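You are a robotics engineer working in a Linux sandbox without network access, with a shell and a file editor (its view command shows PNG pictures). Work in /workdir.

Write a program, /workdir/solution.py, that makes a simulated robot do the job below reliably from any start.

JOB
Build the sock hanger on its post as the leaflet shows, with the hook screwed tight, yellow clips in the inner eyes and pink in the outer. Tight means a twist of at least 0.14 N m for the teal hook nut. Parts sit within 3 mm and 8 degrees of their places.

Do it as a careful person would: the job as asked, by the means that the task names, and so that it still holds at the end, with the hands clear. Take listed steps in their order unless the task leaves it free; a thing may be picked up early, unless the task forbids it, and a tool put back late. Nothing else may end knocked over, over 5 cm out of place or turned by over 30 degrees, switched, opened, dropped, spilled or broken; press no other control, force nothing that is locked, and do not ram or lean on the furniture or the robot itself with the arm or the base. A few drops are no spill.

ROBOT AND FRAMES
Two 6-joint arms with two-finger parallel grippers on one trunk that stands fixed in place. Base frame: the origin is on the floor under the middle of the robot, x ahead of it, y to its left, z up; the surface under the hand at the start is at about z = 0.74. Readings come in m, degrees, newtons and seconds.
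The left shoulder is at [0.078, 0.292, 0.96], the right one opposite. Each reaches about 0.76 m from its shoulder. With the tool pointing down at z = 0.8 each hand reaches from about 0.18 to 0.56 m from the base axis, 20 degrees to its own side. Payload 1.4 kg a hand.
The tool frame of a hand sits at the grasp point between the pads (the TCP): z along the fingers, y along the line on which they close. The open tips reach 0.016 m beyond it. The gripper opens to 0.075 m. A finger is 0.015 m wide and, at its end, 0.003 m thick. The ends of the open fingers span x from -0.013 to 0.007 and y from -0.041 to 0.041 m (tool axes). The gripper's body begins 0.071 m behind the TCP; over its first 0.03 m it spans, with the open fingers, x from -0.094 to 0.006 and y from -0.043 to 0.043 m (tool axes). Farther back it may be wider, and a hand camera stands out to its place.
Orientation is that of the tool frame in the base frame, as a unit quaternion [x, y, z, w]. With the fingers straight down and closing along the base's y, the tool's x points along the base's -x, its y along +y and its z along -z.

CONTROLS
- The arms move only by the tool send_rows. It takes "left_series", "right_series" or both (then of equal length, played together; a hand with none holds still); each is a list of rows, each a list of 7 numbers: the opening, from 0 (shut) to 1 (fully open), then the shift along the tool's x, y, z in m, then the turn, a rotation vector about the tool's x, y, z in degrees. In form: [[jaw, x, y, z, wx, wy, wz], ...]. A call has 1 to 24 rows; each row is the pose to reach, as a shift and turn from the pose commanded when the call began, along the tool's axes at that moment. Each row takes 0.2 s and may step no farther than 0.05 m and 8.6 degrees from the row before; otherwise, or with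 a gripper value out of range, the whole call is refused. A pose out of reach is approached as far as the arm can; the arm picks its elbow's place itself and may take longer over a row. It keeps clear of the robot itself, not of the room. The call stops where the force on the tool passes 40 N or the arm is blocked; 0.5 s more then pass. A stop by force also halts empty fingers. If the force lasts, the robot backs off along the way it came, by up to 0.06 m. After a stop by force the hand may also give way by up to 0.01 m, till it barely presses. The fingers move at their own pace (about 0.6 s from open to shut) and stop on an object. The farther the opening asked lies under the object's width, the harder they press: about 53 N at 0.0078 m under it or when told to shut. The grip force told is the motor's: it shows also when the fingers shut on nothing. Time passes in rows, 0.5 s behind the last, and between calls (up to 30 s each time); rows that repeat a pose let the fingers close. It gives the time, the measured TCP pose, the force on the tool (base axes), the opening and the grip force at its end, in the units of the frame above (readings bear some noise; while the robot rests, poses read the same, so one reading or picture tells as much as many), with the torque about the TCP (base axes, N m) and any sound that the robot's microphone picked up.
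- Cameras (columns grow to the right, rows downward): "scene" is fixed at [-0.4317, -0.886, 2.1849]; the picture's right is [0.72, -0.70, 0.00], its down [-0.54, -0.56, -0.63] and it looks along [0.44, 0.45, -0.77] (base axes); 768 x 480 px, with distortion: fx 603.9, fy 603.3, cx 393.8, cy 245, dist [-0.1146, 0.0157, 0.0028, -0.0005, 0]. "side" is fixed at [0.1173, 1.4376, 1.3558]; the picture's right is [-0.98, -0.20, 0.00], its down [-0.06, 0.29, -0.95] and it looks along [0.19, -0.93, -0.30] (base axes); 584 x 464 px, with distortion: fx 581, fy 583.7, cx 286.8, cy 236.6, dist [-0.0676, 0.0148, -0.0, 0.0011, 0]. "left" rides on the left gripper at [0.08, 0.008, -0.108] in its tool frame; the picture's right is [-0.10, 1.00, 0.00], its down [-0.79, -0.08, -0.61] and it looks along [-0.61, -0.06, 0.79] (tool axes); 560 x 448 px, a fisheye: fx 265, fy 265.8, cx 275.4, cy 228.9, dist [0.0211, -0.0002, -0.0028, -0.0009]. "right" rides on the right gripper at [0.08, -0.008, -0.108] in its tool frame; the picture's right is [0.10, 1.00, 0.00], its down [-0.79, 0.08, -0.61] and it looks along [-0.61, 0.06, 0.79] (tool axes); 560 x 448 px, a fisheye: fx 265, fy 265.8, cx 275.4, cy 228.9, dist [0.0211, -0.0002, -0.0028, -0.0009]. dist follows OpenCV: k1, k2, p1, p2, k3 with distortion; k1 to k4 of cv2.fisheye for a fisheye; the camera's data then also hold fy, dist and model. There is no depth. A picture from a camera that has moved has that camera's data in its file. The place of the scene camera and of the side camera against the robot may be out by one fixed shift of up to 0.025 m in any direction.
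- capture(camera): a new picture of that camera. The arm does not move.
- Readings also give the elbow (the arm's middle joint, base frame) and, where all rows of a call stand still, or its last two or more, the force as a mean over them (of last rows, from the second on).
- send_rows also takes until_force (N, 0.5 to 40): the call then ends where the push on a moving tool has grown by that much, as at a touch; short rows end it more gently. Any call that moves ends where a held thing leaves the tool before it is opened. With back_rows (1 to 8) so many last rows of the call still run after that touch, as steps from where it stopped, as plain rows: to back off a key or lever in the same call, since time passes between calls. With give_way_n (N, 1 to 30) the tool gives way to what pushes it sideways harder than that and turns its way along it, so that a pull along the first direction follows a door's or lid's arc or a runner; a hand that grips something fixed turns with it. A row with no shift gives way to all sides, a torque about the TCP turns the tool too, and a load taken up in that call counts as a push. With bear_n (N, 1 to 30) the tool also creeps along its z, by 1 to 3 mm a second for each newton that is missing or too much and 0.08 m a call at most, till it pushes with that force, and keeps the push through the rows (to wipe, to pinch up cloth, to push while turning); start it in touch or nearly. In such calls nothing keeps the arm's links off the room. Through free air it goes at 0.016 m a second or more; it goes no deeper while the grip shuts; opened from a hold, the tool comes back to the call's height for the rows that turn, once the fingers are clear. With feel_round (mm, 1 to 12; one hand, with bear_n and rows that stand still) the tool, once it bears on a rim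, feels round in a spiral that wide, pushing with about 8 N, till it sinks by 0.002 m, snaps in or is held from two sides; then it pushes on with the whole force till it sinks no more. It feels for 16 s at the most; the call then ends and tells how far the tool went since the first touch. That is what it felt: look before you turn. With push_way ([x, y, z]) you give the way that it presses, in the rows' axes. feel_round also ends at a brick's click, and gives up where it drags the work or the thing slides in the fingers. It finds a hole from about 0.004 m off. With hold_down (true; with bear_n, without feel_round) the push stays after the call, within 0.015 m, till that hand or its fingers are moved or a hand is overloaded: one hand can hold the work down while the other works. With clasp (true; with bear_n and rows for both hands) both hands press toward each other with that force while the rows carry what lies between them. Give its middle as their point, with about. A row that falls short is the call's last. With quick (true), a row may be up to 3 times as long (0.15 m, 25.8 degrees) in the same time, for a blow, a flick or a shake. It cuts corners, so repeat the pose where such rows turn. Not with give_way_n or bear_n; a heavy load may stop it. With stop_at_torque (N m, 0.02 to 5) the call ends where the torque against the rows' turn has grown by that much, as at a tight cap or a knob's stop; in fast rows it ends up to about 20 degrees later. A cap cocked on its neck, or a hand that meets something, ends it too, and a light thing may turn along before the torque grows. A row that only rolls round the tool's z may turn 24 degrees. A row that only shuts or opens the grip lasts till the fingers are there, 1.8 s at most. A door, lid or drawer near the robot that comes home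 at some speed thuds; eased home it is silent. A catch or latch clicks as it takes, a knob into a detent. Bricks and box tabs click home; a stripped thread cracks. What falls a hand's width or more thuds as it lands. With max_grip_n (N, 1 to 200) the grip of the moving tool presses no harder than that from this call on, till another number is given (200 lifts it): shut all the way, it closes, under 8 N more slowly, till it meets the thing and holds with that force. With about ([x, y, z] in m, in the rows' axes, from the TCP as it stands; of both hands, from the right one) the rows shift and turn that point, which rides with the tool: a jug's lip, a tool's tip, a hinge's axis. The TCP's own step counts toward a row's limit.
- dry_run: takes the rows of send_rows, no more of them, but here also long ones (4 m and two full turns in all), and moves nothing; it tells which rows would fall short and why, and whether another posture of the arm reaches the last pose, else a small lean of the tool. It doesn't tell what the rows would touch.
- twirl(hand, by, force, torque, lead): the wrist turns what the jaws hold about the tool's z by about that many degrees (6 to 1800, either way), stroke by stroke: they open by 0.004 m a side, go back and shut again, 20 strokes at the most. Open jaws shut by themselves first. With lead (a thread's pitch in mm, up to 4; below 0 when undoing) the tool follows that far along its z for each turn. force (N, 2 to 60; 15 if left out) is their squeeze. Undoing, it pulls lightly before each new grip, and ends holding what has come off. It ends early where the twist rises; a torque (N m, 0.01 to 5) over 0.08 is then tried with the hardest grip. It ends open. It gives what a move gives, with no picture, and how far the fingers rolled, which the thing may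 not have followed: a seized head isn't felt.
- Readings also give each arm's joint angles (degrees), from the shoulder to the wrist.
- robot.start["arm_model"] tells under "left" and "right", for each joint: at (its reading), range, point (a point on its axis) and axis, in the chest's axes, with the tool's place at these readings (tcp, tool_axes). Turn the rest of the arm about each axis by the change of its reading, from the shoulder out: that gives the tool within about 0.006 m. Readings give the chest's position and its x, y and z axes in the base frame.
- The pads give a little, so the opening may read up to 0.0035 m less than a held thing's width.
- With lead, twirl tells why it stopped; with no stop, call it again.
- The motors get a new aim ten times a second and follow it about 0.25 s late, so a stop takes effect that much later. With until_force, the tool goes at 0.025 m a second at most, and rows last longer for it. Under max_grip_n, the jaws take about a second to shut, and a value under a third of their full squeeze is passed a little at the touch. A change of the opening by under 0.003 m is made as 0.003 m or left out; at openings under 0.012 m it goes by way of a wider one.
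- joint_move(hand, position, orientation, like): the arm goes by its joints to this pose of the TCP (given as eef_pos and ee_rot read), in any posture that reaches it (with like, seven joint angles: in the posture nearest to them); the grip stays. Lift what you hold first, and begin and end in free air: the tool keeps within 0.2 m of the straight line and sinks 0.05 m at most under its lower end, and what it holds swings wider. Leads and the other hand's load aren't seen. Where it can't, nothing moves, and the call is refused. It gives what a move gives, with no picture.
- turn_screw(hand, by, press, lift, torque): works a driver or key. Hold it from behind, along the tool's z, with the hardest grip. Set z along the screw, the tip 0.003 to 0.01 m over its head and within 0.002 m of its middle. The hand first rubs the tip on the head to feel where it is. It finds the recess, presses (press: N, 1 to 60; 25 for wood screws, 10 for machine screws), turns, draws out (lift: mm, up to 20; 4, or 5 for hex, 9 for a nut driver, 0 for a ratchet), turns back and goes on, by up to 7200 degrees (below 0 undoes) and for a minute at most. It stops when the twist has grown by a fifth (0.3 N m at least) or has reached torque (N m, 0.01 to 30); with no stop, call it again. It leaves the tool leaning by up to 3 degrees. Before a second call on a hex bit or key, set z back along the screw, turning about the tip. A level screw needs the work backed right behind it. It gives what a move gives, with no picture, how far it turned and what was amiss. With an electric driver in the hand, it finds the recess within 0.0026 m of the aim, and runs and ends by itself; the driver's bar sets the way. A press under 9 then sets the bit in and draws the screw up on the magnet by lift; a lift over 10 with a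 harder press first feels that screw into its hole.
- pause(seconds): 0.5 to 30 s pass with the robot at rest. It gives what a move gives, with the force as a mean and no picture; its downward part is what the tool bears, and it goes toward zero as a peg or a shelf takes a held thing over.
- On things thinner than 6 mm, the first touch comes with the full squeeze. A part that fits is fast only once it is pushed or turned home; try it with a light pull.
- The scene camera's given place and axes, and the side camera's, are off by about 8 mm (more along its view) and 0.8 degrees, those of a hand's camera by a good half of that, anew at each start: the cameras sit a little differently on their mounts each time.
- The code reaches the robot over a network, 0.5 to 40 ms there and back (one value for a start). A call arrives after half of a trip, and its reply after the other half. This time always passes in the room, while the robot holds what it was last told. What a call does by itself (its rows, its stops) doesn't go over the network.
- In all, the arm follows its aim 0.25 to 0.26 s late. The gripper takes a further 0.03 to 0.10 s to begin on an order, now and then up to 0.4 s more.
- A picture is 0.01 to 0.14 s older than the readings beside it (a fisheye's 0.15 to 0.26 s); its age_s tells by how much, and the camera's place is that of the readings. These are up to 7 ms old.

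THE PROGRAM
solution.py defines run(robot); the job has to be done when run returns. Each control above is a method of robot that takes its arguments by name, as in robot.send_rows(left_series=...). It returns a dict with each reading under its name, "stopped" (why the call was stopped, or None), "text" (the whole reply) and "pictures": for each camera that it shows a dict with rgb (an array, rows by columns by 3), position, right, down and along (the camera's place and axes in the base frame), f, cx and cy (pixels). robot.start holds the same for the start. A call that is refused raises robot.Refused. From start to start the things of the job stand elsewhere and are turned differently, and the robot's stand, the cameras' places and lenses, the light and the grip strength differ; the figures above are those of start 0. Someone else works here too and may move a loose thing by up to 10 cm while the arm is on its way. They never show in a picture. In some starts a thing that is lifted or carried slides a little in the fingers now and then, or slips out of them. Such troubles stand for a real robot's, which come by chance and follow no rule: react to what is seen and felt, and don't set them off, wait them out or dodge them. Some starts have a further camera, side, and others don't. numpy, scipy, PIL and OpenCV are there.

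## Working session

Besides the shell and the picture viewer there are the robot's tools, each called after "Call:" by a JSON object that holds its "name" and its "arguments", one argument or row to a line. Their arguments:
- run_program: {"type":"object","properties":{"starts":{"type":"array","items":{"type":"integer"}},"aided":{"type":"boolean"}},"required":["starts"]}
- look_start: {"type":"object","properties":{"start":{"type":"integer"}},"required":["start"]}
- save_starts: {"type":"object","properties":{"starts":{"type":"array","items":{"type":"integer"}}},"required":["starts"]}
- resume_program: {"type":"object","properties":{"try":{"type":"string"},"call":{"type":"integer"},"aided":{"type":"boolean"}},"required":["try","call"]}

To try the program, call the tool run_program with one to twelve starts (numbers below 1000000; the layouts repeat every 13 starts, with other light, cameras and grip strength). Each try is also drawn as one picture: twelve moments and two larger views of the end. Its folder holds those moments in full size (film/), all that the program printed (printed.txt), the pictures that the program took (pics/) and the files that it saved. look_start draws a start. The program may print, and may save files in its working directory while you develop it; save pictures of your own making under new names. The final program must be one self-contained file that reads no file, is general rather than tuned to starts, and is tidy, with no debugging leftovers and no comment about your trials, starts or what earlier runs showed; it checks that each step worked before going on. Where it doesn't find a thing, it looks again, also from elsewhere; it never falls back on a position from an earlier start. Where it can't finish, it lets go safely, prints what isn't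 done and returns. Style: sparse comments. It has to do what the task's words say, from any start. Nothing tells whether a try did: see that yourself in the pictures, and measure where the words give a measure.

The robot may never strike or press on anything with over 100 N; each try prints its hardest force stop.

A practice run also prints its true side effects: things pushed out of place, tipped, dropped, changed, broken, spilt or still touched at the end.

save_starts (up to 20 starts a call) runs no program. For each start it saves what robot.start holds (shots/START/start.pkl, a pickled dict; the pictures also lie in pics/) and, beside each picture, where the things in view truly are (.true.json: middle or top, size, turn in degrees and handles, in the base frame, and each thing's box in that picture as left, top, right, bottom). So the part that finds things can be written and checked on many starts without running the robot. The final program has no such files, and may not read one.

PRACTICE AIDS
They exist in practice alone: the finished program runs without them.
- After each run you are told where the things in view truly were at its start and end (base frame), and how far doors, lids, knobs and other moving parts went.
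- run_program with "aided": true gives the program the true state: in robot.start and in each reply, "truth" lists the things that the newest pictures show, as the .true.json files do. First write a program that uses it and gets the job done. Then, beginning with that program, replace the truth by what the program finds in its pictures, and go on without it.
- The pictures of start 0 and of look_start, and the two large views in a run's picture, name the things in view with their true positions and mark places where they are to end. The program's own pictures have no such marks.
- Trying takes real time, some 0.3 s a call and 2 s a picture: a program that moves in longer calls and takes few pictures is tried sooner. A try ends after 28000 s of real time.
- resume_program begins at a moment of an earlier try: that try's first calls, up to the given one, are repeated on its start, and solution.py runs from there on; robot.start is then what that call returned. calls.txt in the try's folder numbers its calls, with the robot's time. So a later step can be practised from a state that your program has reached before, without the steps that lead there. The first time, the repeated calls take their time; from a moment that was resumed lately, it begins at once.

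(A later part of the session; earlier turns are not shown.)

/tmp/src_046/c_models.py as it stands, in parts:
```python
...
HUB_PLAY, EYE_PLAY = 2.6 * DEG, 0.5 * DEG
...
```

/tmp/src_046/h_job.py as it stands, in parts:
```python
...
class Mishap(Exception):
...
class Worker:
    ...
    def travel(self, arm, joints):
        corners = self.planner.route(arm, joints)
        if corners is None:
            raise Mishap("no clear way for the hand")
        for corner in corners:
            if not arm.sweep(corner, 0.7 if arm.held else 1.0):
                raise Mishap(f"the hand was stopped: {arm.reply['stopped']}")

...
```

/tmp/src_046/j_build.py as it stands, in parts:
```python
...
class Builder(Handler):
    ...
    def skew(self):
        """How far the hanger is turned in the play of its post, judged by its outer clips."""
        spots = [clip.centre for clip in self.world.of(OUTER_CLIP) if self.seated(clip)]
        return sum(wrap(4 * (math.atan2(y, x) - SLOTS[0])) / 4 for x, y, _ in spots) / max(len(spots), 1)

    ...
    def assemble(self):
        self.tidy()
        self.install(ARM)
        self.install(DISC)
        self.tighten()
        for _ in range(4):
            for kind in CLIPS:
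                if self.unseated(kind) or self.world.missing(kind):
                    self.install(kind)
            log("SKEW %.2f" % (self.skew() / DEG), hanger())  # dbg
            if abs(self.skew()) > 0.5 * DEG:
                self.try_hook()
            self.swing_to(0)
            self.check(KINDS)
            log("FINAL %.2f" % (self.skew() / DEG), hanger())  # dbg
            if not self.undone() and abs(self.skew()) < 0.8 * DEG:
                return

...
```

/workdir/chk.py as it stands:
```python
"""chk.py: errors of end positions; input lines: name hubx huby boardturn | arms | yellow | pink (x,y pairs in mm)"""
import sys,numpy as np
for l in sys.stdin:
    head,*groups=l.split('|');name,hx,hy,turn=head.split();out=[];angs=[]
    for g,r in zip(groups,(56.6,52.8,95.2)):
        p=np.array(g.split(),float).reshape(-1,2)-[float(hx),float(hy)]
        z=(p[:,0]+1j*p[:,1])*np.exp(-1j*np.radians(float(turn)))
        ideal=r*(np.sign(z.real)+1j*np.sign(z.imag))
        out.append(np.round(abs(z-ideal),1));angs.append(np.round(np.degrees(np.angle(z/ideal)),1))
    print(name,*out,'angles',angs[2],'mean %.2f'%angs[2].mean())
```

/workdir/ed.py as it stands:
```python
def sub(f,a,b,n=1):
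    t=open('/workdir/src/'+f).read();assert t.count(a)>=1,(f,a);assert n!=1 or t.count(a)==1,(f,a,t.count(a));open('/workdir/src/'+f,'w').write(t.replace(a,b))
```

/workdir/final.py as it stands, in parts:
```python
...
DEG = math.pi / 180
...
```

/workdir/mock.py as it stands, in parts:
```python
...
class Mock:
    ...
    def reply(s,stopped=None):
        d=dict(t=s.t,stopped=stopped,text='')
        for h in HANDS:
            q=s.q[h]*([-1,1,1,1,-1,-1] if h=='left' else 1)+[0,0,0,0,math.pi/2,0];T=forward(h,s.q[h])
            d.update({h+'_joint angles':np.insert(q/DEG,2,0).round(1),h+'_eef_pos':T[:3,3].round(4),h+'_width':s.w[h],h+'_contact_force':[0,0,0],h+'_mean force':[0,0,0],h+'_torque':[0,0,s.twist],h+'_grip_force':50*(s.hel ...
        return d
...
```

View /workdir/runs/046_start3019/film.png

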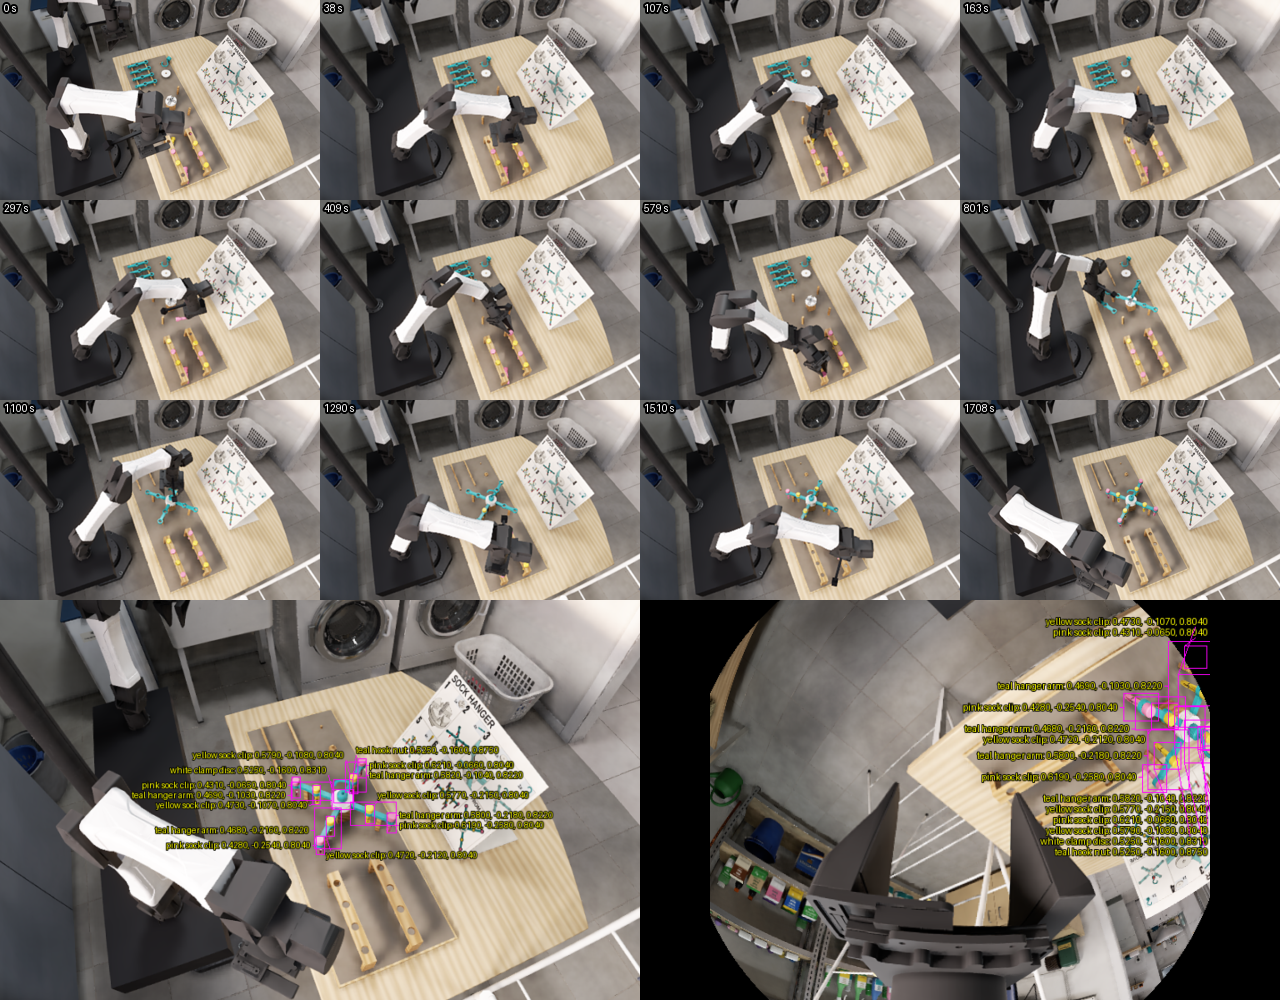

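```bash
cd /workdir; grep -E "SKEW|FINAL|centre " runs/0[34]*/log.txt | sed -E 's#runs/##; s#/log.txt: *[0-9]+##' | cut -c1-150 | tail -70
```

```text
032_start180 c813 t1210 FINAL nut 141 hub 2 arms 0.5 -0.5 0.5 1.5 [np.float64(0.8), np.float64(1.5), np.float64(1.6), np.float64(3.3)]
032_start180 c836 t1241 FINAL nut 140 hub 1 arms -0.5 -1.0 -0.5 0.5 [np.float64(-2.3), np.float64(-0.6), np.float64(-0.5), np.float64(1.2)]
032_start180 c860 t1277 FINAL nut 140 hub 1 arms -1.0 -1.0 -0.5 0.5 [np.float64(-3.0), np.float64(-1.2), np.float64(-1.1), np.float64(0.5)]
032_start180 c885 t1310 FINAL nut 140 hub 1 arms -0.5 -1.0 -0.5 0.5 [np.float64(-2.3), np.float64(-0.9), np.float64(-0.7), np.float64(1.3)]
032_start180 c928 t1374 FINAL nut 141 hub 1 arms -0.5 -0.5 -0.0 0.5 [] 0
033_start180 c628 t975 FINAL nut 140 hub 1 arms 0.5 0.5 -0.5 0.5 [np.float64(0.7), np.float64(0.0), np.float64(2.5), np.float64(1.9)]
039_start2006 c963 t1497 FINAL nut -32 hub 0 arms -0.5 0.0 0.0 0.0 [np.float64(-0.2), np.float64(2.0), np.float64(1.0), np.float64(-1.9)]
039_start2006 c993 t1539 FINAL nut -33 hub -1 arms -2.0 -0.5 -1.0 -1.0 [np.float64(-2.2), np.float64(-1.0), np.float64(-0.7), np.float64(-3.9)]
039_start2006 c1045 t1608 FINAL nut -32 hub 1 arms 0.5 0.0 0.5 1.5 [np.float64(3.4), np.float64(1.6), np.float64(1.4)]
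039_start2007 c868 t1302 FINAL nut -143 hub -2 arms -2.0 -1.0 -1.5 -2.5 [np.float64(-2.0), np.float64(-1.4), np.float64(-0.1), np.float64(0.2)]
039_start2007 c899 t1347 FINAL nut -142 hub -1 arms -2.0 -1.5 -1.0 -1.5 [np.float64(-0.0), np.float64(-0.6), np.float64(1.7), np.float64(1.8)]
039_start2008 c816 t1189 FINAL nut -178 hub 2 arms 0.5 2.5 1.0 2.0 [np.float64(5.1), np.float64(6.1), np.float64(1.7), np.float64(2.8)]
039_start2008 c894 t1292 FINAL nut -180 hub 0 arms -1.5 0.5 0.0 -0.5 [np.float64(-1.4), np.float64(2.3), np.float64(-2.3), np.float64(1.3)]
039_start2008 c947 t1361 FINAL nut -179 hub 0 arms 0.5 0.5 0.0 0.0 [np.float64(-0.3), np.float64(3.1), np.float64(1.0), np.float64(1.1)]
039_start2008 c980 t1404 FINAL nut 180 hub -1 arms -1.0 -0.5 -1.5 -2.0 [np.float64(-3.5), np.float64(0.4), np.float64(-1.5), np.float64(-2.4)]
039_start2010 c921 t1375 FINAL nut -162 hub 0 arms -0.0 0.5 0.5 -0.5 [np.float64(1.3), np.float64(0.9), np.float64(-0.3), np.float64(1.9)]
039_start2014 c759 t1113 FINAL nut 149 hub 0 arms 0.5 -0.0 0.5 0.0 [np.float64(2.0), np.float64(-0.1), np.float64(0.9), np.float64(0.7)]
040_start2015 c643 t957 SKEW -0.44 nut 147 hub -1 arms -1.5 -1.0 0.0 -1.0
040_start2015 c648 t967 FINAL -0.57 nut 147 hub -1 arms -1.5 -1.0 0.0 -1.0
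040_start2016 c881 t1452 SKEW -0.45 nut 148 hub -3 arms -3.0 -3.5 -3.1 -2.5
040_start2016 c918 t1517 FINAL -0.60 nut 149 hub -3 arms -3.0 -2.5 -2.5 -2.5
040_start2026 c844 t1306 SKEW -0.83 nut 155 hub -1 arms -1.5 -1.0 -0.0 -1.5
040_start2026 c854 t1321 centre -0.35 0.00 nut 155 hub -1 arms -1.5 -0.5 -0.0 -1.5 [6. 4. 1.]
040_start2026 c856 t1322 centre -0.37 -0.35 nut 155 hub -1 arms -1.5 -0.5 -0.0 -1.5 [ 9.  0. -4.]
040_start2026 c858 t1324 centre -0.31 -0.72 nut 155 hub 0 arms -1.5 -0.5 -0.0 -1.5 [11. -1. -9.]
040_start2026 c860 t1326 centre -0.05 -1.03 nut 155 hub 0 arms -1.5 0.0 -0.0 -0.5 [11.  5. -6.]
040_start2026 c872 t1346 FINAL -0.40 nut 155 hub 0 arms -1.5 0.0 -0.0 -0.5
```

```bash
cd /workdir; grep -n "EYE_PLAY" src/*.py | head; grep -lE " square " runs/*/log.txt; for r in 040_start2015 040_start2026; do grep -E " square |seat " -A0 runs/$r/log.txt | grep square | cut -c1-150; grep -E "square 0.0" -A4 runs/$r/log.txt | grep TRUTH| cut -c1-150; done
```

```text
src/c_models.py:13:HUB_PLAY, EYE_PLAY = 2.6 * DEG, 0.5 * DEG
src/i_skills.py:180:        for angle in (HUB_PLAY + EYE_PLAY, -HUB_PLAY - EYE_PLAY, EYE_PLAY, 0):
runs/032_start180/log.txt
runs/033_start180/log.txt
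runs/038_start2005/log.txt
runs/039_start2006/log.txt
runs/039_start2007/log.txt
runs/039_start2008/log.txt
runs/039_start2010/log.txt
runs/039_start2014/log.txt
runs/040_start2015/log.txt
runs/040_start2016/log.txt
runs/040_start2026/log.txt
2145 c499 t776 square 3.1 [-0.2  0.9  1.7] [1.5 1.7 0.2] nut 148 hub 1 arms 1.5 2.0 1.0 2.0
2170 c503 t782 square -3.1 [-1.2 -0.1 -0.1] [-2.8 -1.4  0. ] nut 145 hub -3 arms -2.5 -2.0 -2.0 -2.5
2182 c505 t784 square 0.5 [-1.1 -0.2  1.9] [1.6 2.6 0.1] nut 147 hub 0 arms 0.5 0.5 0.0 0.0
2195 c508 t788 square 0.0 [0.6 0.5 1.8] [-2.8 -1.9 -1. ] nut 147 hub -1 arms -0.5 0.5 -0.5 0.0
2277 c537 t824 square 3.1 [-1.5 -0.9 -0.3] [-2.8 -0.4  1.1] nut 149 hub 2 arms 1.5 2.0 2.0 1.5
2290 c539 t826 square -3.1 [-0.5 -0.4  0.9] [ 1.  -1.7  1.2] nut 145 hub -3 arms -3.1 -2.0 -2.0 -2.5
2310 c542 t830 square 0.5 [-0.1 -2.1  0.8] [-0.1  0.9  1.5] nut 147 hub -1 arms -0.5 0.5 -0.5 0.0
2324 c544 t833 square 0.0 [-0.3 -0.6  0.6] [0.1 0.  0.4] nut 147 hub -1 arms -0.5 0.5 -0.5 0.0
2501 c590 t886 square 3.1 [-0.6  1.1  0.9] [-5.1 -1.5  1.2] nut 148 hub 1 arms 1.0 2.0 1.5 0.5
2539 c594 t892 square -3.1 [-0.   0.3  1.4] [-2.   1.5 -0.8] nut 145 hub -3 arms -2.5 -3.1 -2.5 -2.5
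2555 c596 t894 square 0.5 [0.4 1.3 1. ] [-5.  -1.1  0.9] nut 147 hub 0 arms -0.5 -0.5 -0.5 -0.5
2576 c598 t897 square 0.0 [0.1 0.3 1. ] [2.5 0.3 0.1] nut 147 hub 0 arms -0.5 -0.5 -0.5 -0.5
2693 c627 t934 square 3.1 [0.8 0.9 3.2] [-2.1 -3.1  0. ] nut 148 hub 1 arms 0.5 1.0 2.0 0.5
2721 c630 t938 square -3.1 [-0.6  0.1  0.1] [-2.4 -0.1  0.3] nut 145 hub -3 arms -2.5 -3.1 -3.1 -2.5
2742 c632 t940 square 0.5 [0.8 0.8 0.1] [ 2.2  0.3 -0.7] nut 147 hub -1 arms -1.5 -1.0 0.0 -1.0
2748 c633 t942 square 0.0 [0.5 0.5 1.5] [-2.7 -0.2 -1.1] nut 147 hub -1 arms -1.5 -1.0 0.0 -1.0
2200 c511 t791    TRUTH [-94.  96. 804.] yaw -78.0 tilt 0 mine-true [-0.2 -0.1  1.1]
2329 c547 t835    TRUTH [-96. -95. 804.] yaw -48.0 tilt 0 mine-true [ 0.6 -0.7  1.1]
2583 c601 t899    TRUTH [ 94. -96. 804.] yaw -73.0 tilt 0 mine-true [1.3 0.9 1.6]
2755 c636 t944    TRUTH [ 96.  95. 804.] yaw -137.0 tilt 0 mine-true [-0.5  0.5  0. ]
2968 c699 t1126 square 3.1 [ 0.4 -1.9  0.2] [-0.6  0.4  0.6] nut 158 hub 2 arms 2.5 3.1 3.1 1.5
2981 c701 t1129 square -3.1 [-0.7 -1.4  3.2] [ 2.7 -0.8 -0.5] nut 153 hub -3 arms -3.5 -2.0 -2.0 -2.5
3000 c703 t1132 square 0.5 [-0.1 -1.5  0.5] [-3.3 -0.1  0.2] nut 156 hub 0 arms -0.5 1.0 1.0 -0.5
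3023 c706 t1136 square 0.0 [-1.  -0.3  1.2] [-0.4 -1.7 -1.7] nut 155 hub 0 arms -0.5 1.0 1.0 -0.5
3157 c739 t1179 square 3.1 [-0.8  0.2  2.2] [ 3.7  4.5 -0.1] nut 158 hub 2 arms 1.5 3.1 3.1 2.5
3182 c742 t1183 square -3.1 [-1.1  0.5  0.5] [-1.7 -0.4  1.1] nut 153 hub -3 arms -3.5 -2.0 -2.0 -2.5
3204 c744 t1186 square 0.5 [-2.7 -0.4  2.9] [-0.5  1.7 -1.2] nut 156 hub 1 arms 0.5 1.0 1.0 1.0
3248 c748 t1191 square 0.0 [-0.1  0.7  0. ] [-4.2 -1.7  1.8] nut 155 hub 0 arms -0.5 0.5 -0.0 0.0
3345 c780 t1230 square 3.1 [ 0.  -0.6 -0.1] [-4.8 -2.8  0.3] nut 156 hub 1 arms 0.5 2.0 1.5 0.5
3367 c784 t1235 square -3.1 [ 1.1 -0.6  2.2] [4.5 1.7 0. ] nut 153 hub -3 arms -3.5 -3.1 -2.0 -2.5
3385 c787 t1239 square 0.5 [1.  0.9 0.5] [-5.1 -0.8 -0.8] nut 155 hub 0 arms -1.0 0.5 0.5 -0.5
3404 c790 t1243 square 0.0 [-0.6 -1.1 -0.4] [6.  1.1 0.5] nut 155 hub -1 arms -1.5 -0.5 -0.0 -0.5
3511 c826 t1282 square 3.1 [0.3 0.4 0.3] [5.3 1.  0.8] nut 156 hub 0 arms -0.5 0.5 1.5 -0.5
3538 c830 t1287 square -3.1 [0.1 0.5 1.6] [-3.4 -0.5  1.1] nut 153 hub -3 arms -3.5 -2.5 -2.0 -3.1
3551 c832 t1290 square 0.5 [ 0.8  0.9 -0.2] [ 3.6  0.5 -0.1] nut 155 hub -1 arms -2.0 -1.0 -0.0 -1.5
3562 c834 t1292 square 0.0 [1.1 0.2 2.6] [ 1.9  1.4 -0.4] nut 155 hub -1 arms -1.5 -1.0 -0.0 -1.5
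3030 c709 t1138    TRUTH [-96. -94. 804.] yaw -63.0 tilt 0 mine-true [ 1.2 -1.6  2.2]
3257 c751 t1194    TRUTH [-95.  95. 804.] yaw -56.0 tilt 0 mine-true [-0.3 -0.2  1.1]
3409 c793 t1246    TRUTH [ 94. -96. 804.] yaw -135.0 tilt 0 mine-true [0.6 0.1 0. ]
3567 c837 t1295    TRUTH [ 96.  95. 804.] yaw -94.0 tilt 0 mine-true [ 0.2 -0.1  0. ]
```

```bash
cd /workdir; python3 - <<'EOF'
from ed import sub
sub('c_models.py','HUB_PLAY, EYE_PLAY = 2.6 * DEG, 0.5 * DEG','HUB_PLAY, EYE_PLAY, SLOT_PLAY = 2.6 * DEG, 0.5 * DEG, 0.7 * DEG')
sub('i_skills.py','-HUB_PLAY - EYE_PLAY, EYE_PLAY, 0):','-HUB_PLAY - EYE_PLAY, EYE_PLAY + SLOT_PLAY / 2, 0):')
sub('j_build.py','if abs(self.skew()) > 0.5 * DEG:','if abs(self.skew()) > 0.45 * DEG:')
sub('j_build.py','abs(self.skew()) < 0.8 * DEG:','abs(self.skew()) < 0.6 * DEG:')
sub('h_job.py','''raise Mishap(f"the hand was stopped: {arm.reply['stopped']}")''','''raise Mishap("the hand was held up on its way")''')
EOF
python3 build.py; diff /tmp/final_046.py final.py; python3 -m pyflakes final.py 2>&1 | head; python3 -c "import final"; cp final.py solution.py; cp final.py /tmp/final_047.py
```

```text
360c360
< HUB_PLAY, EYE_PLAY = 2.6 * DEG, 0.5 * DEG
---
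> HUB_PLAY, EYE_PLAY, SLOT_PLAY = 2.6 * DEG, 0.5 * DEG, 0.7 * DEG
1751c1751
<                 raise Mishap(f"the hand was stopped: {arm.reply['stopped']}")
---
>                 raise Mishap("the hand was held up on its way")
2030c2030
<         for angle in (HUB_PLAY + EYE_PLAY, -HUB_PLAY - EYE_PLAY, EYE_PLAY, 0):
---
>         for angle in (HUB_PLAY + EYE_PLAY, -HUB_PLAY - EYE_PLAY, EYE_PLAY + SLOT_PLAY / 2, 0):
2349c2349
<             if abs(self.skew()) > 0.5 * DEG:
---
>             if abs(self.skew()) > 0.45 * DEG:
2353c2353
<             if not self.undone() and abs(self.skew()) < 0.8 * DEG:
---
>             if not self.undone() and abs(self.skew()) < 0.6 * DEG:
python3.13: No module named pyflakes
```

Call:
{"name": "run_program", "arguments": {
  "starts": [3010,3013,3015,3024]
}}

```text
start 3010: the program ran to its end; ended at 907 s after 594 calls; force stops 0; side effects: none; picture: runs/047_start3010/film.png
truly, at the start (base frame, m): teal hanger arm middle [0.4, 0.11, 0.764], turned 0.0 degrees; yellow sock clip middle [0.38, -0.465, 0.794], turned -90.0 degrees; pink sock clip middle [0.38, -0.519, 0.794], turned -90.0 degrees; teal hanger arm middle [0.4, 0.053, 0.764], turned 0.0 degrees; yellow sock clip middle [0.38, -0.573, 0.794], turned -90.0 degrees; pink sock clip middle [0.38, -0.627, 0.794], turned -90.0 degrees; teal hanger arm middle [0.4, -0.004, 0.764], turned 0.0 degrees; yellow sock clip middle [0.49, -0.519, 0.794], turned -90.0 degrees; pink sock clip middle [0.49, -0.465, 0.794], turned -90.0 degrees; teal hanger arm middle [0.4, -0.061, 0.764], turned 0.0 degrees; yellow sock clip middle [0.49, -0.627, 0.794], turned -90.0 degrees; pink sock clip middle [0.49, -0.573, 0.794], turned -90.0 degrees; white clamp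 disc middle [0.54, -0.025, 0.761], turned -90.0 degrees; teal hook nut middle [0.513, 0.127, 0.759], turned -33.0 degrees; hanger hub middle [0.475, -0.26, 0.82], turned -90.0 degrees; brown work board middle [0.455, -0.26, 0.778], turned -90.0 degrees
truly, at the end (base frame, m): teal hanger arm middle [0.532, -0.203, 0.822], turned 46.0 degrees; yellow sock clip middle [0.423, -0.312, 0.804], turned -67.0 degrees; pink sock clip middle [0.381, -0.355, 0.804], turned -20.0 degrees; teal hanger arm middle [0.532, -0.317, 0.822], turned -45.0 degrees; yellow sock clip middle [0.424, -0.206, 0.804], turned 38.0 degrees; pink sock clip middle [0.571, -0.355, 0.804], turned -53.0 degrees; teal hanger arm middle [0.419, -0.316, 0.822], turned -134.0 degrees; yellow sock clip middle [0.528, -0.313, 0.804], turned -59.0 degrees; pink sock clip middle [0.381, -0.164, 0.804], turned 52.0 degrees; teal hanger arm middle [0.42, -0.203, 0.822], turned 135.0 degrees; yellow sock clip middle [0.529, -0.207, 0.804], turned -15.0 degrees; pink sock clip middle [0.571, -0.164, 0.804], turned 11.0 degrees; white clamp disc middle [0.475, -0.259, 0.831], turned -118.0 degrees; teal hook nut middle [0.475, -0.26, 0.875], turned 155.0 degrees; hanger hub middle [0.475, -0.26, 0.82], turned -90.0 degrees; brown work board middle [0.455, -0.26, 0.778], turned -90.0 degrees
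truly, parts that move: teal gift box lid flap turns from 90 (shut) to 0 (open) degrees: 0 at the start, 0 to 0 on the way, 0 at the end
The sock hanger is built.

start 3013: the program ran to its end; ended at 935 s after 619 calls; force stops 0; side effects: none; picture: runs/047_start3013/film.png
truly, at the start (base frame, m): teal hanger arm middle [0.35, 0.11, 0.764], turned 0.0 degrees; yellow sock clip middle [0.33, -0.465, 0.794], turned -90.0 degrees; pink sock clip middle [0.33, -0.519, 0.794], turned -90.0 degrees; teal hanger arm middle [0.35, 0.053, 0.764], turned 0.0 degrees; yellow sock clip middle [0.33, -0.573, 0.794], turned -90.0 degrees; pink sock clip middle [0.33, -0.627, 0.794], turned -90.0 degrees; teal hanger arm middle [0.35, -0.004, 0.764], turned 0.0 degrees; yellow sock clip middle [0.44, -0.519, 0.794], turned -90.0 degrees; pink sock clip middle [0.44, -0.465, 0.794], turned -90.0 degrees; teal hanger arm middle [0.35, -0.061, 0.764], turned 0.0 degrees; yellow sock clip middle [0.44, -0.627, 0.794], turned -90.0 degrees; pink sock clip middle [0.44, -0.573, 0.794], turned -90.0 degrees; white clamp disc middle [0.49, -0.025, 0.761], turned -90.0 degrees; teal hook nut middle [0.375, 0.162, 0.754], turned -31.0 degrees; hanger hub middle [0.425, -0.26, 0.82], turned -90.0 degrees; brown work board middle [0.405, -0.26, 0.778], turned -90.0 degrees
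truly, at the end (base frame, m): teal hanger arm middle [0.367, -0.315, 0.822], turned -136.0 degrees; yellow sock clip middle [0.372, -0.206, 0.804], turned -46.0 degrees; pink sock clip middle [0.329, -0.164, 0.804], turned -111.0 degrees; teal hanger arm middle [0.481, -0.316, 0.822], turned -44.0 degrees; yellow sock clip middle [0.371, -0.311, 0.804], turned 102.0 degrees; pink sock clip middle [0.328, -0.353, 0.804], turned 107.0 degrees; teal hanger arm middle [0.48, -0.203, 0.822], turned 46.0 degrees; yellow sock clip middle [0.477, -0.207, 0.804], turned -54.0 degrees; pink sock clip middle [0.52, -0.355, 0.804], turned -127.0 degrees; teal hanger arm middle [0.368, -0.203, 0.822], turned 135.0 degrees; yellow sock clip middle [0.477, -0.312, 0.804], turned 100.0 degrees; pink sock clip middle [0.519, -0.164, 0.804], turned -31.0 degrees; white clamp disc middle [0.424, -0.259, 0.831], turned -5.0 degrees; teal hook nut middle [0.425, -0.26, 0.875], turned -32.0 degrees; hanger hub middle [0.424, -0.26, 0.82], turned -90.0 degrees; brown work board middle [0.405, -0.26, 0.778], turned -90.0 degrees
The sock hanger is built.

start 3015: the program ran to its end; ended at 1196 s after 759 calls; force stops 0; side effects: none; picture: runs/047_start3015/film.png
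truly, at the start (base frame, m): teal hanger arm middle [0.45, 0.21, 0.764], turned 0.0 degrees; yellow sock clip middle [0.43, -0.365, 0.794], turned -90.0 degrees; pink sock clip middle [0.43, -0.419, 0.794], turned -90.0 degrees; teal hanger arm middle [0.45, 0.153, 0.764], turned 0.0 degrees; yellow sock clip middle [0.43, -0.473, 0.794], turned -90.0 degrees; pink sock clip middle [0.43, -0.527, 0.794], turned -90.0 degrees; teal hanger arm middle [0.45, 0.096, 0.764], turned 0.0 degrees; yellow sock clip middle [0.54, -0.419, 0.794], turned -90.0 degrees; pink sock clip middle [0.54, -0.365, 0.794], turned -90.0 degrees; teal hanger arm middle [0.45, 0.039, 0.764], turned 0.0 degrees; yellow sock clip middle [0.54, -0.527, 0.794], turned -90.0 degrees; pink sock clip middle [0.54, -0.473, 0.794], turned -90.0 degrees; white clamp disc middle [0.59, 0.075, 0.761], turned -90.0 degrees; teal hook nut middle [0.59, 0.268, 0.756], turned 129.0 degrees; hanger hub middle [0.525, -0.16, 0.82], turned -90.0 degrees; brown work board middle [0.505, -0.16, 0.778], turned -90.0 degrees
truly, at the end (base frame, m): teal hanger arm middle [0.468, -0.217, 0.822], turned -135.0 degrees; yellow sock clip middle [0.472, -0.213, 0.804], turned 145.0 degrees; pink sock clip middle [0.43, -0.255, 0.804], turned -81.0 degrees; teal hanger arm middle [0.468, -0.104, 0.822], turned 136.0 degrees; yellow sock clip middle [0.472, -0.107, 0.804], turned 113.0 degrees; pink sock clip middle [0.429, -0.065, 0.804], turned 122.0 degrees; teal hanger arm middle [0.582, -0.216, 0.822], turned -44.0 degrees; yellow sock clip middle [0.578, -0.108, 0.804], turned -100.0 degrees; pink sock clip middle [0.621, -0.254, 0.804], turned -107.0 degrees; teal hanger arm middle [0.582, -0.104, 0.822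], turned 45.0 degrees; yellow sock clip middle [0.579, -0.212, 0.804], turned -139.0 degrees; pink sock clip middle [0.621, -0.064, 0.804], turned -124.0 degrees; white clamp disc middle [0.525, -0.16, 0.831], turned -140.0 degrees; teal hook nut middle [0.525, -0.16, 0.875], turned -40.0 degrees
truly, parts that move: teal gift box lid flap turns from 90 (shut) to 0 (open) degrees: 0 at the start, 0 to 0 on the way, 0 at the end
Trying again: the hanger arm is not where it was.
The sock hanger is built.

start 3024: the program ran to its end; ended at 1252 s after 834 calls; force stops 0; side effects: none; picture: runs/047_start3024/film.png
truly, at the start (base frame, m): teal hanger arm middle [0.45, 0.11, 0.764], turned 0.0 degrees; yellow sock clip middle [0.43, -0.465, 0.794], turned -90.0 degrees; pink sock clip middle [0.455, -0.513, 0.757], turned 151.0 degrees; teal hanger arm middle [0.45, 0.053, 0.764], turned 0.0 degrees; yellow sock clip middle [0.43, -0.573, 0.794], turned -90.0 degrees; pink sock clip middle [0.43, -0.627, 0.794], turned -90.0 degrees; teal hanger arm middle [0.45, -0.004, 0.764], turned 0.0 degrees; yellow sock clip middle [0.576, -0.541, 0.757], turned 55.0 degrees; pink sock clip middle [0.54, -0.465, 0.794], turned -90.0 degrees; teal hanger arm middle [0.45, -0.061, 0.764], turned 0.0 degrees; yellow sock clip middle [0.54, -0.627, 0.794], turned -90.0 degrees; pink sock clip middle [0.54, -0.573, 0.794], turned -90.0 degrees; white clamp disc middle [0.59, -0.025, 0.761], turned -90.0 degrees; teal hook nut middle [0.491, 0.168, 0.751], turned -87.0 degrees; hanger hub middle [0.525, -0.26, 0.82], turned -90.0 degrees; brown work board middle [0.505, -0.26, 0.778], turned -90.0 degrees
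truly, at the end (base frame, m): teal hanger arm middle [0.467, -0.315, 0.822], turned -136.0 degrees; yellow sock clip middle [0.471, -0.311, 0.804], turned 9.0 degrees; pink sock clip middle [0.43, -0.163, 0.804], turned 153.0 degrees; teal hanger arm middle [0.581, -0.204, 0.822], turned 45.0 degrees; yellow sock clip middle [0.472, -0.206, 0.804], turned 143.0 degrees; pink sock clip middle [0.428, -0.353, 0.804], turned 155.0 degrees; teal hanger arm middle [0.469, -0.203, 0.822], turned 135.0 degrees; yellow sock clip middle [0.577, -0.207, 0.804], turned 150.0 degrees; pink sock clip middle [0.62, -0.355, 0.804], turned -75.0 degrees; teal hanger arm middle [0.581, -0.316, 0.822], turned -45.0 degrees; yellow sock clip middle [0.577, -0.313, 0.804], turned -61.0 degrees; pink sock clip middle [0.62, -0.165, 0.804], turned -82.0 degrees; white clamp disc middle [0.524, -0.26, 0.831], turned -88.0 degrees; teal hook nut middle [0.524, -0.26, 0.875], turned -156.0 degrees; hanger hub middle [0.525, -0.26, 0.82], turned -90.0 degrees; brown work board middle [0.505, -0.26, 0.778], turned -90.0 degrees
Trying again: the yellow clip is not where it was.
Trying again: the hand was held up.
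The sock hanger is built.
```

```bash
cd /workdir; python3 chk.py <<'EOF'
3010 475 -260 0 | 532 -203 532 -317 419 -316 420 -203 | 423 -312 424 -206 528 -313 529 -207 | 381 -355 571 -355 381 -164 571 -164
3013 424.5 -260 0 | 367 -315 481 -316 480 -203 368 -203 | 372 -206 371 -311 477 -207 477 -312 | 329 -164 328 -353 520 -355 519 -164
3015 525 -160 0 | 468 -217 468 -104 582 -216 582 -104 | 472 -213 472 -107 578 -108 579 -212 | 430 -255 429 -65 621 -254 621 -64
3024 524.5 -260 0 | 467 -315 581 -204 469 -203 581 -316 | 471 -311 472 -206 577 -207 577 -313 | 430 -163 428 -353 620 -355 620 -165
EOF
python3 - <<'EOF'
import cv2,numpy as np
ims=[cv2.imread('/workdir/runs/%s/film.png'%r)[600:,:640] for r in ('046_start3003','046_start3004','046_start3007','047_start3010','047_start3013','047_start3015','047_start3024')]
ims=[cv2.resize(i[20:380,120:600],None,fx=.85,fy=.85) for i in ims];ims.append(ims[0]*0)
cv2.imwrite('/workdir/v/a.png',np.vstack([np.hstack(ims[:4]),np.hstack(ims[4:])]))
EOF
```

```text
3010 [0.6 0.6 0.8 1.6] [1.1 2.2 0.3 1.2] [1.2 0.8 1.4 1.1] angles [ 0.3  0.3 -0.6  0. ] mean 0.00
3013 [1.8 0.6 1.2 0.4] [1.2 1.9 0.4 0.9] [0.9 2.6 0.4 1.1] angles [-0.1 -1.1  0.2  0.5] mean -0.13
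3015 [0.6 0.7 0.7 0.7] [0.3 0.3 0.8 1.4] [0.3 0.8 1.4 1.1] angles [-0.   0.3  0.6  0. ] mean 0.22
3024 [1.8 0.6 1.2 0.6] [1.9 1.2 0.4 0.4] [1.9 2.6 0.4 0.4] angles [-0.7 -1.1  0.2 -0.2] mean -0.45
```

View /workdir/v/a.png

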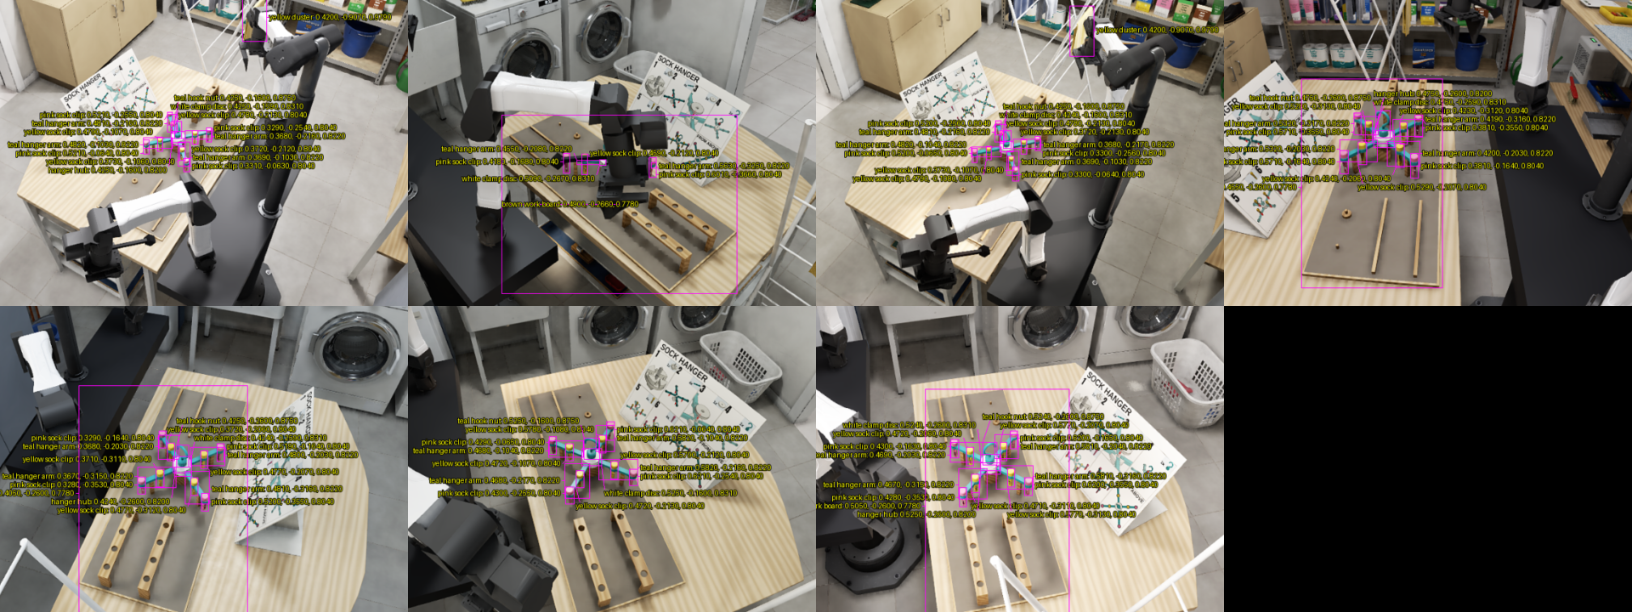

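```bash
cd /workdir; python3 - <<'EOF'
from ed import sub
sub('c_models.py','HUB_PLAY, EYE_PLAY, SLOT_PLAY = 2.6 * DEG, 0.5 * DEG, 0.7 * DEG','HUB_PLAY, EYE_PLAY = 2.6 * DEG, 0.8 * DEG')
sub('i_skills.py','(HUB_PLAY + EYE_PLAY, -HUB_PLAY - EYE_PLAY, EYE_PLAY + SLOT_PLAY / 2, 0):','(HUB_PLAY + EYE_PLAY, -HUB_PLAY, EYE_PLAY, 0):')
EOF
python3 build.py; diff /tmp/final_047.py final.py; python3 -c "import final"; cp final.py solution.py; cp final.py /tmp/final_048.py
```

```text
360c360
< HUB_PLAY, EYE_PLAY, SLOT_PLAY = 2.6 * DEG, 0.5 * DEG, 0.7 * DEG
---
> HUB_PLAY, EYE_PLAY = 2.6 * DEG, 0.8 * DEG
2030c2030
<         for angle in (HUB_PLAY + EYE_PLAY, -HUB_PLAY - EYE_PLAY, EYE_PLAY + SLOT_PLAY / 2, 0):
---
>         for angle in (HUB_PLAY + EYE_PLAY, -HUB_PLAY, EYE_PLAY, 0):
```

Call:
{"name": "run_program", "arguments": {
  "starts": [3038,3022,3021,3018]
}}

```text
start 3038: the program ran to its end; ended at 1606 s after 958 calls; force stops 0; side effects: none; picture: runs/048_start3038/film.png
truly, at the start (base frame, m): teal hanger arm middle [0.4, 0.21, 0.764], turned 0.0 degrees; yellow sock clip middle [0.38, -0.365, 0.794], turned -90.0 degrees; pink sock clip middle [0.355, -0.422, 0.757], turned -127.0 degrees; teal hanger arm middle [0.4, 0.153, 0.764], turned 0.0 degrees; yellow sock clip middle [0.38, -0.473, 0.794], turned -90.0 degrees; pink sock clip middle [0.38, -0.527, 0.794], turned -90.0 degrees; teal hanger arm middle [0.4, 0.096, 0.764], turned 0.0 degrees; yellow sock clip middle [0.454, -0.409, 0.757], turned 50.0 degrees; pink sock clip middle [0.49, -0.365, 0.794], turned -90.0 degrees; teal hanger arm middle [0.4, 0.039, 0.764], turned 0.0 degrees; yellow sock clip middle [0.49, -0.527, 0.794], turned -90.0 degrees; pink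 sock clip middle [0.49, -0.473, 0.794], turned -90.0 degrees; white clamp disc middle [0.54, 0.075, 0.761], turned -90.0 degrees; teal hook nut middle [0.52, 0.222, 0.759], turned 121.0 degrees; hanger hub middle [0.475, -0.16, 0.82], turned -90.0 degrees; brown work board middle [0.455, -0.16, 0.778], turned -90.0 degrees
truly, at the end (base frame, m): teal hanger arm middle [0.419, -0.103, 0.822], turned 135.0 degrees; yellow sock clip middle [0.423, -0.107, 0.804], turned -10.0 degrees; pink sock clip middle [0.38, -0.064, 0.804], turned 38.0 degrees; teal hanger arm middle [0.417, -0.216, 0.822], turned -135.0 degrees; yellow sock clip middle [0.42, -0.212, 0.804], turned -76.0 degrees; pink sock clip middle [0.57, -0.065, 0.804], turned -6.0 degrees; teal hanger arm middle [0.531, -0.104, 0.822], turned 45.0 degrees; yellow sock clip middle [0.528, -0.108, 0.804], turned 78.0 degrees; pink sock clip middle [0.378, -0.254, 0.804], turned 144.0 degrees; teal hanger arm middle [0.53, -0.217, 0.822], turned -45.0 degrees; yellow sock clip middle [0.527, -0.213, 0.804], turned -50.0 degrees; pink sock clip middle [0.569, -0.256, 0.804], turned -132.0 degrees; white clamp disc middle [0.475, -0.16, 0.831], turned -96.0 degrees; teal hook nut middle [0.474, -0.16, 0.875], turned 146.0 degrees
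Trying again: the hand was held up.
Trying again: the hand was held up.
Trying again: the yellow clip is not where it was.
Trying again: the hand was held up.
Trying again: the hand was held up.
Trying again: the hand was held up.
Trying again: the hand was held up.
Trying again: the yellow clip is not where it was.
Trying again: the hook nut did not go in.
The sock hanger is built.

start 3022: the program ran to its end; ended at 1177 s after 738 calls; force stops 0; side effects: none; picture: runs/048_start3022/film.png
truly, at the start (base frame, m): teal hanger arm middle [0.35, 0.11, 0.764], turned 0.0 degrees; yellow sock clip middle [0.33, -0.465, 0.794], turned -90.0 degrees; pink sock clip middle [0.33, -0.519, 0.794], turned -90.0 degrees; teal hanger arm middle [0.35, 0.053, 0.764], turned 0.0 degrees; yellow sock clip middle [0.357, -0.579, 0.757], turned 118.0 degrees; pink sock clip middle [0.309, -0.615, 0.757], turned -106.0 degrees; teal hanger arm middle [0.35, -0.004, 0.764], turned 0.0 degrees; yellow sock clip middle [0.44, -0.519, 0.794], turned -90.0 degrees; pink sock clip middle [0.44, -0.465, 0.794], turned -90.0 degrees; teal hanger arm middle [0.35, -0.061, 0.764], turned 0.0 degrees; yellow sock clip middle [0.44, -0.627, 0.794], turned -90.0 degrees; pink sock clip middle [0.44, -0.573, 0.794], turned -90.0 degrees; white clamp disc middle [0.49, -0.025, 0.761], turned -90.0 degrees; teal hook nut middle [0.461, 0.146, 0.754], turned 42.0 degrees; hanger hub middle [0.425, -0.26, 0.82], turned -90.0 degrees; brown work board middle [0.405, -0.26, 0.778], turned -90.0 degrees
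truly, at the end (base frame, m): teal hanger arm middle [0.482, -0.205, 0.822], turned 44.0 degrees; yellow sock clip middle [0.371, -0.312, 0.804], turned -100.0 degrees; pink sock clip middle [0.331, -0.163, 0.804], turned 169.0 degrees; teal hanger arm middle [0.481, -0.317, 0.822], turned -45.0 degrees; yellow sock clip middle [0.373, -0.206, 0.804], turned -171.0 degrees; pink sock clip middle [0.328, -0.355, 0.804], turned 75.0 degrees; teal hanger arm middle [0.368, -0.316, 0.822], turned -135.0 degrees; yellow sock clip middle [0.477, -0.314, 0.804], turned -67.0 degrees; pink sock clip middle [0.519, -0.356, 0.804], turned -91.0 degrees; teal hanger arm middle [0.369, -0.203, 0.822], turned 134.0 degrees; yellow sock clip middle [0.478, -0.209, 0.804], turned 0.0 degrees; pink sock clip middle [0.521, -0.167, 0.804], turned 100.0 degrees; white clamp disc middle [0.425, -0.261, 0.831], turned -76.0 degrees; teal hook nut middle [0.425, -0.26, 0.875], turned 152.0 degrees; hanger hub middle [0.425, -0.26, 0.82], turned -91.0 degrees; brown work board middle [0.405, -0.26, 0.778], turned -90.0 degrees
Trying again: the yellow clip is not where it was.
The sock hanger is built.

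start 3021: the program ran to its end; ended at 1231 s after 785 calls; force stops 0; side effects: none; picture: runs/048_start3021/film.png
truly, at the start (base frame, m): teal hanger arm middle [0.4, 0.06, 0.764], turned 0.0 degrees; yellow sock clip middle [0.354, -0.516, 0.757], turned -120.0 degrees; pink sock clip middle [0.38, -0.569, 0.794], turned -90.0 degrees; teal hanger arm middle [0.4, 0.003, 0.764], turned 0.0 degrees; yellow sock clip middle [0.38, -0.623, 0.794], turned -90.0 degrees; pink sock clip middle [0.38, -0.677, 0.794], turned -90.0 degrees; teal hanger arm middle [0.4, -0.054, 0.764], turned 0.0 degrees; yellow sock clip middle [0.49, -0.569, 0.794], turned -90.0 degrees; pink sock clip middle [0.49, -0.515, 0.794], turned -90.0 degrees; teal hanger arm middle [0.4, -0.111, 0.764], turned 0.0 degrees; yellow sock clip middle [0.49, -0.677, 0.794], turned -90.0 degrees; pink sock clip middle [0.516, -0.617, 0.757], turned -94.0 degrees; white clamp disc middle [0.54, -0.075, 0.761], turned -90.0 degrees; teal hook nut middle [0.586, 0.082, 0.754], turned -89.0 degrees; hanger hub middle [0.475, -0.31, 0.82], turned -90.0 degrees; brown work board middle [0.455, -0.31, 0.778], turned -90.0 degrees
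truly, at the end (base frame, m): teal hanger arm middle [0.42, -0.254, 0.822], turned 135.0 degrees; yellow sock clip middle [0.423, -0.257, 0.804], turned -34.0 degrees; pink sock clip middle [0.381, -0.215, 0.804], turned -36.0 degrees; teal hanger arm middle [0.419, -0.366, 0.822], turned -135.0 degrees; yellow sock clip middle [0.423, -0.362, 0.804], turned -52.0 degrees; pink sock clip middle [0.571, -0.214, 0.804], turned -10.0 degrees; teal hanger arm middle [0.532, -0.366, 0.822], turned -45.0 degrees; yellow sock clip middle [0.529, -0.257, 0.804], turned -13.0 degrees; pink sock clip middle [0.38, -0.404, 0.804], turned 104.0 degrees; teal hanger arm middle [0.532, -0.253, 0.822], turned 46.0 degrees; yellow sock clip middle [0.528, -0.363, 0.804], turned -120.0 degrees; pink sock clip middle [0.571, -0.405, 0.804], turned 84.0 degrees; white clamp disc middle [0.476, -0.31, 0.831], turned -153.0 degrees; teal hook nut middle [0.476, -0.31, 0.875], turned -109.0 degrees; hanger hub middle [0.476, -0.31, 0.82], turned -90.0 degrees; brown work board middle [0.455, -0.31, 0.778], turned -90.0 degrees
Trying again: the hand was held up.
The sock hanger is built.

start 3018: the program ran to its end; ended at 1609 s after 967 calls; force stops 0; side effects: none; picture: runs/048_start3018/film.png
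truly, at the start (base frame, m): teal hanger arm middle [0.45, 0.16, 0.764], turned 0.0 degrees; yellow sock clip middle [0.438, -0.308, 0.757], turned 117.0 degrees; pink sock clip middle [0.43, -0.469, 0.794], turned -90.0 degrees; teal hanger arm middle [0.45, 0.103, 0.764], turned 0.0 degrees; yellow sock clip middle [0.407, -0.511, 0.757], turned 28.0 degrees; pink sock clip middle [0.43, -0.577, 0.794], turned -90.0 degrees; teal hanger arm middle [0.45, 0.046, 0.764], turned 0.0 degrees; yellow sock clip middle [0.54, -0.469, 0.794], turned -90.0 degrees; pink sock clip middle [0.584, -0.417, 0.757], turned -55.0 degrees; teal hanger arm middle [0.45, -0.011, 0.764], turned 0.0 degrees; yellow sock clip middle [0.514, -0.576, 0.757], turned 134.0 degrees; pink sock clip middle [0.54, -0.523, 0.794], turned -90.0 degrees; white clamp disc middle [0.59, 0.025, 0.761], turned -90.0 degrees; teal hook nut middle [0.628, 0.137, 0.762], turned -60.0 degrees; hanger hub middle [0.525, -0.21, 0.82], turned -90.0 degrees; brown work board middle [0.505, -0.21, 0.778], turned -90.0 degrees
truly, at the end (base frame, m): teal hanger arm middle [0.468, -0.266, 0.822], turned -135.0 degrees; yellow sock clip middle [0.471, -0.263, 0.804], turned 133.0 degrees; pink sock clip middle [0.43, -0.114, 0.804], turned 12.0 degrees; teal hanger arm middle [0.469, -0.153, 0.822], turned 135.0 degrees; yellow sock clip middle [0.472, -0.156, 0.804], turned -41.0 degrees; pink sock clip middle [0.429, -0.305, 0.804], turned -73.0 degrees; teal hanger arm middle [0.581, -0.267, 0.822], turned -45.0 degrees; yellow sock clip middle [0.578, -0.263, 0.804], turned -66.0 degrees; pink sock clip middle [0.621, -0.305, 0.804], turned -13.0 degrees; teal hanger arm middle [0.581, -0.154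, 0.822], turned 46.0 degrees; yellow sock clip middle [0.578, -0.157, 0.804], turned 160.0 degrees; pink sock clip middle [0.62, -0.114, 0.804], turned -15.0 degrees; white clamp disc middle [0.525, -0.21, 0.831], turned -116.0 degrees; teal hook nut middle [0.525, -0.21, 0.875], turned 2.0 degrees
Trying again: the yellow clip did not go in.
The sock hanger is built.
```

```bash
cd /workdir; python3 chk.py <<'EOF'
3038 474.5 -160 0 | 419 -103 417 -216 531 -104 530 -217 | 423 -107 420 -212 528 -108 527 -213 | 380 -64 570 -65 378 -254 569 -256
3022 425 -260 0 | 482 -205 481 -317 368 -316 369 -203 | 371 -312 373 -206 477 -314 478 -209 | 331 -163 328 -355 519 -356 521 -167
3021 475.8 -310 0 | 420 -254 419 -366 532 -366 532 -253 | 423 -257 423 -362 529 -257 528 -363 | 381 -215 571 -214 380 -404 571 -405
3018 525 -210 0 | 468 -266 469 -153 581 -267 581 -154 | 471 -263 472 -156 578 -263 578 -157 | 430 -114 429 -305 621 -305 620 -114
EOF
cp -r src /tmp/src_048; python3 - <<'EOF'
import cv2,numpy as np
ims=[cv2.imread('/workdir/runs/%s/film.png'%r)[600:,:640] for r in ('048_start3038','048_start3022','048_start3021','048_start3018')]
cv2.imwrite('/workdir/v/a.png',np.vstack([np.hstack(ims[:2]),np.hstack(ims[2:])]))
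EOF
```

```text
3038 [1.2 1.1 0.6 1.2] [1.3 1.9 1.1 0.4] [1.1 0.4 1.8 1.1] angles [-0.5 -0.2 -0.8 -0.5] mean -0.50
3022 [1.6 0.7 0.7 0.7] [1.4 1.4 1.4 1.8] [2.2 1.8 1.4 2.3] angles [-0.9 -0.6 -0.6 -0.9] mean -0.75
3021 [1.  0.6 0.7 0.6] [0.2 0.8 0.4 0.6] [0.4 0.8 1.3 0.2] angles [-0.1  0.2 -0.5  0.1] mean -0.08
3018 [0.7 0.7 0.7 0.8] [1.2 1.2 0.3 0.3] [0.8 0.8 0.8 0.8] angles [-0.3 -0.3  0.3  0.3] mean 0.00
```

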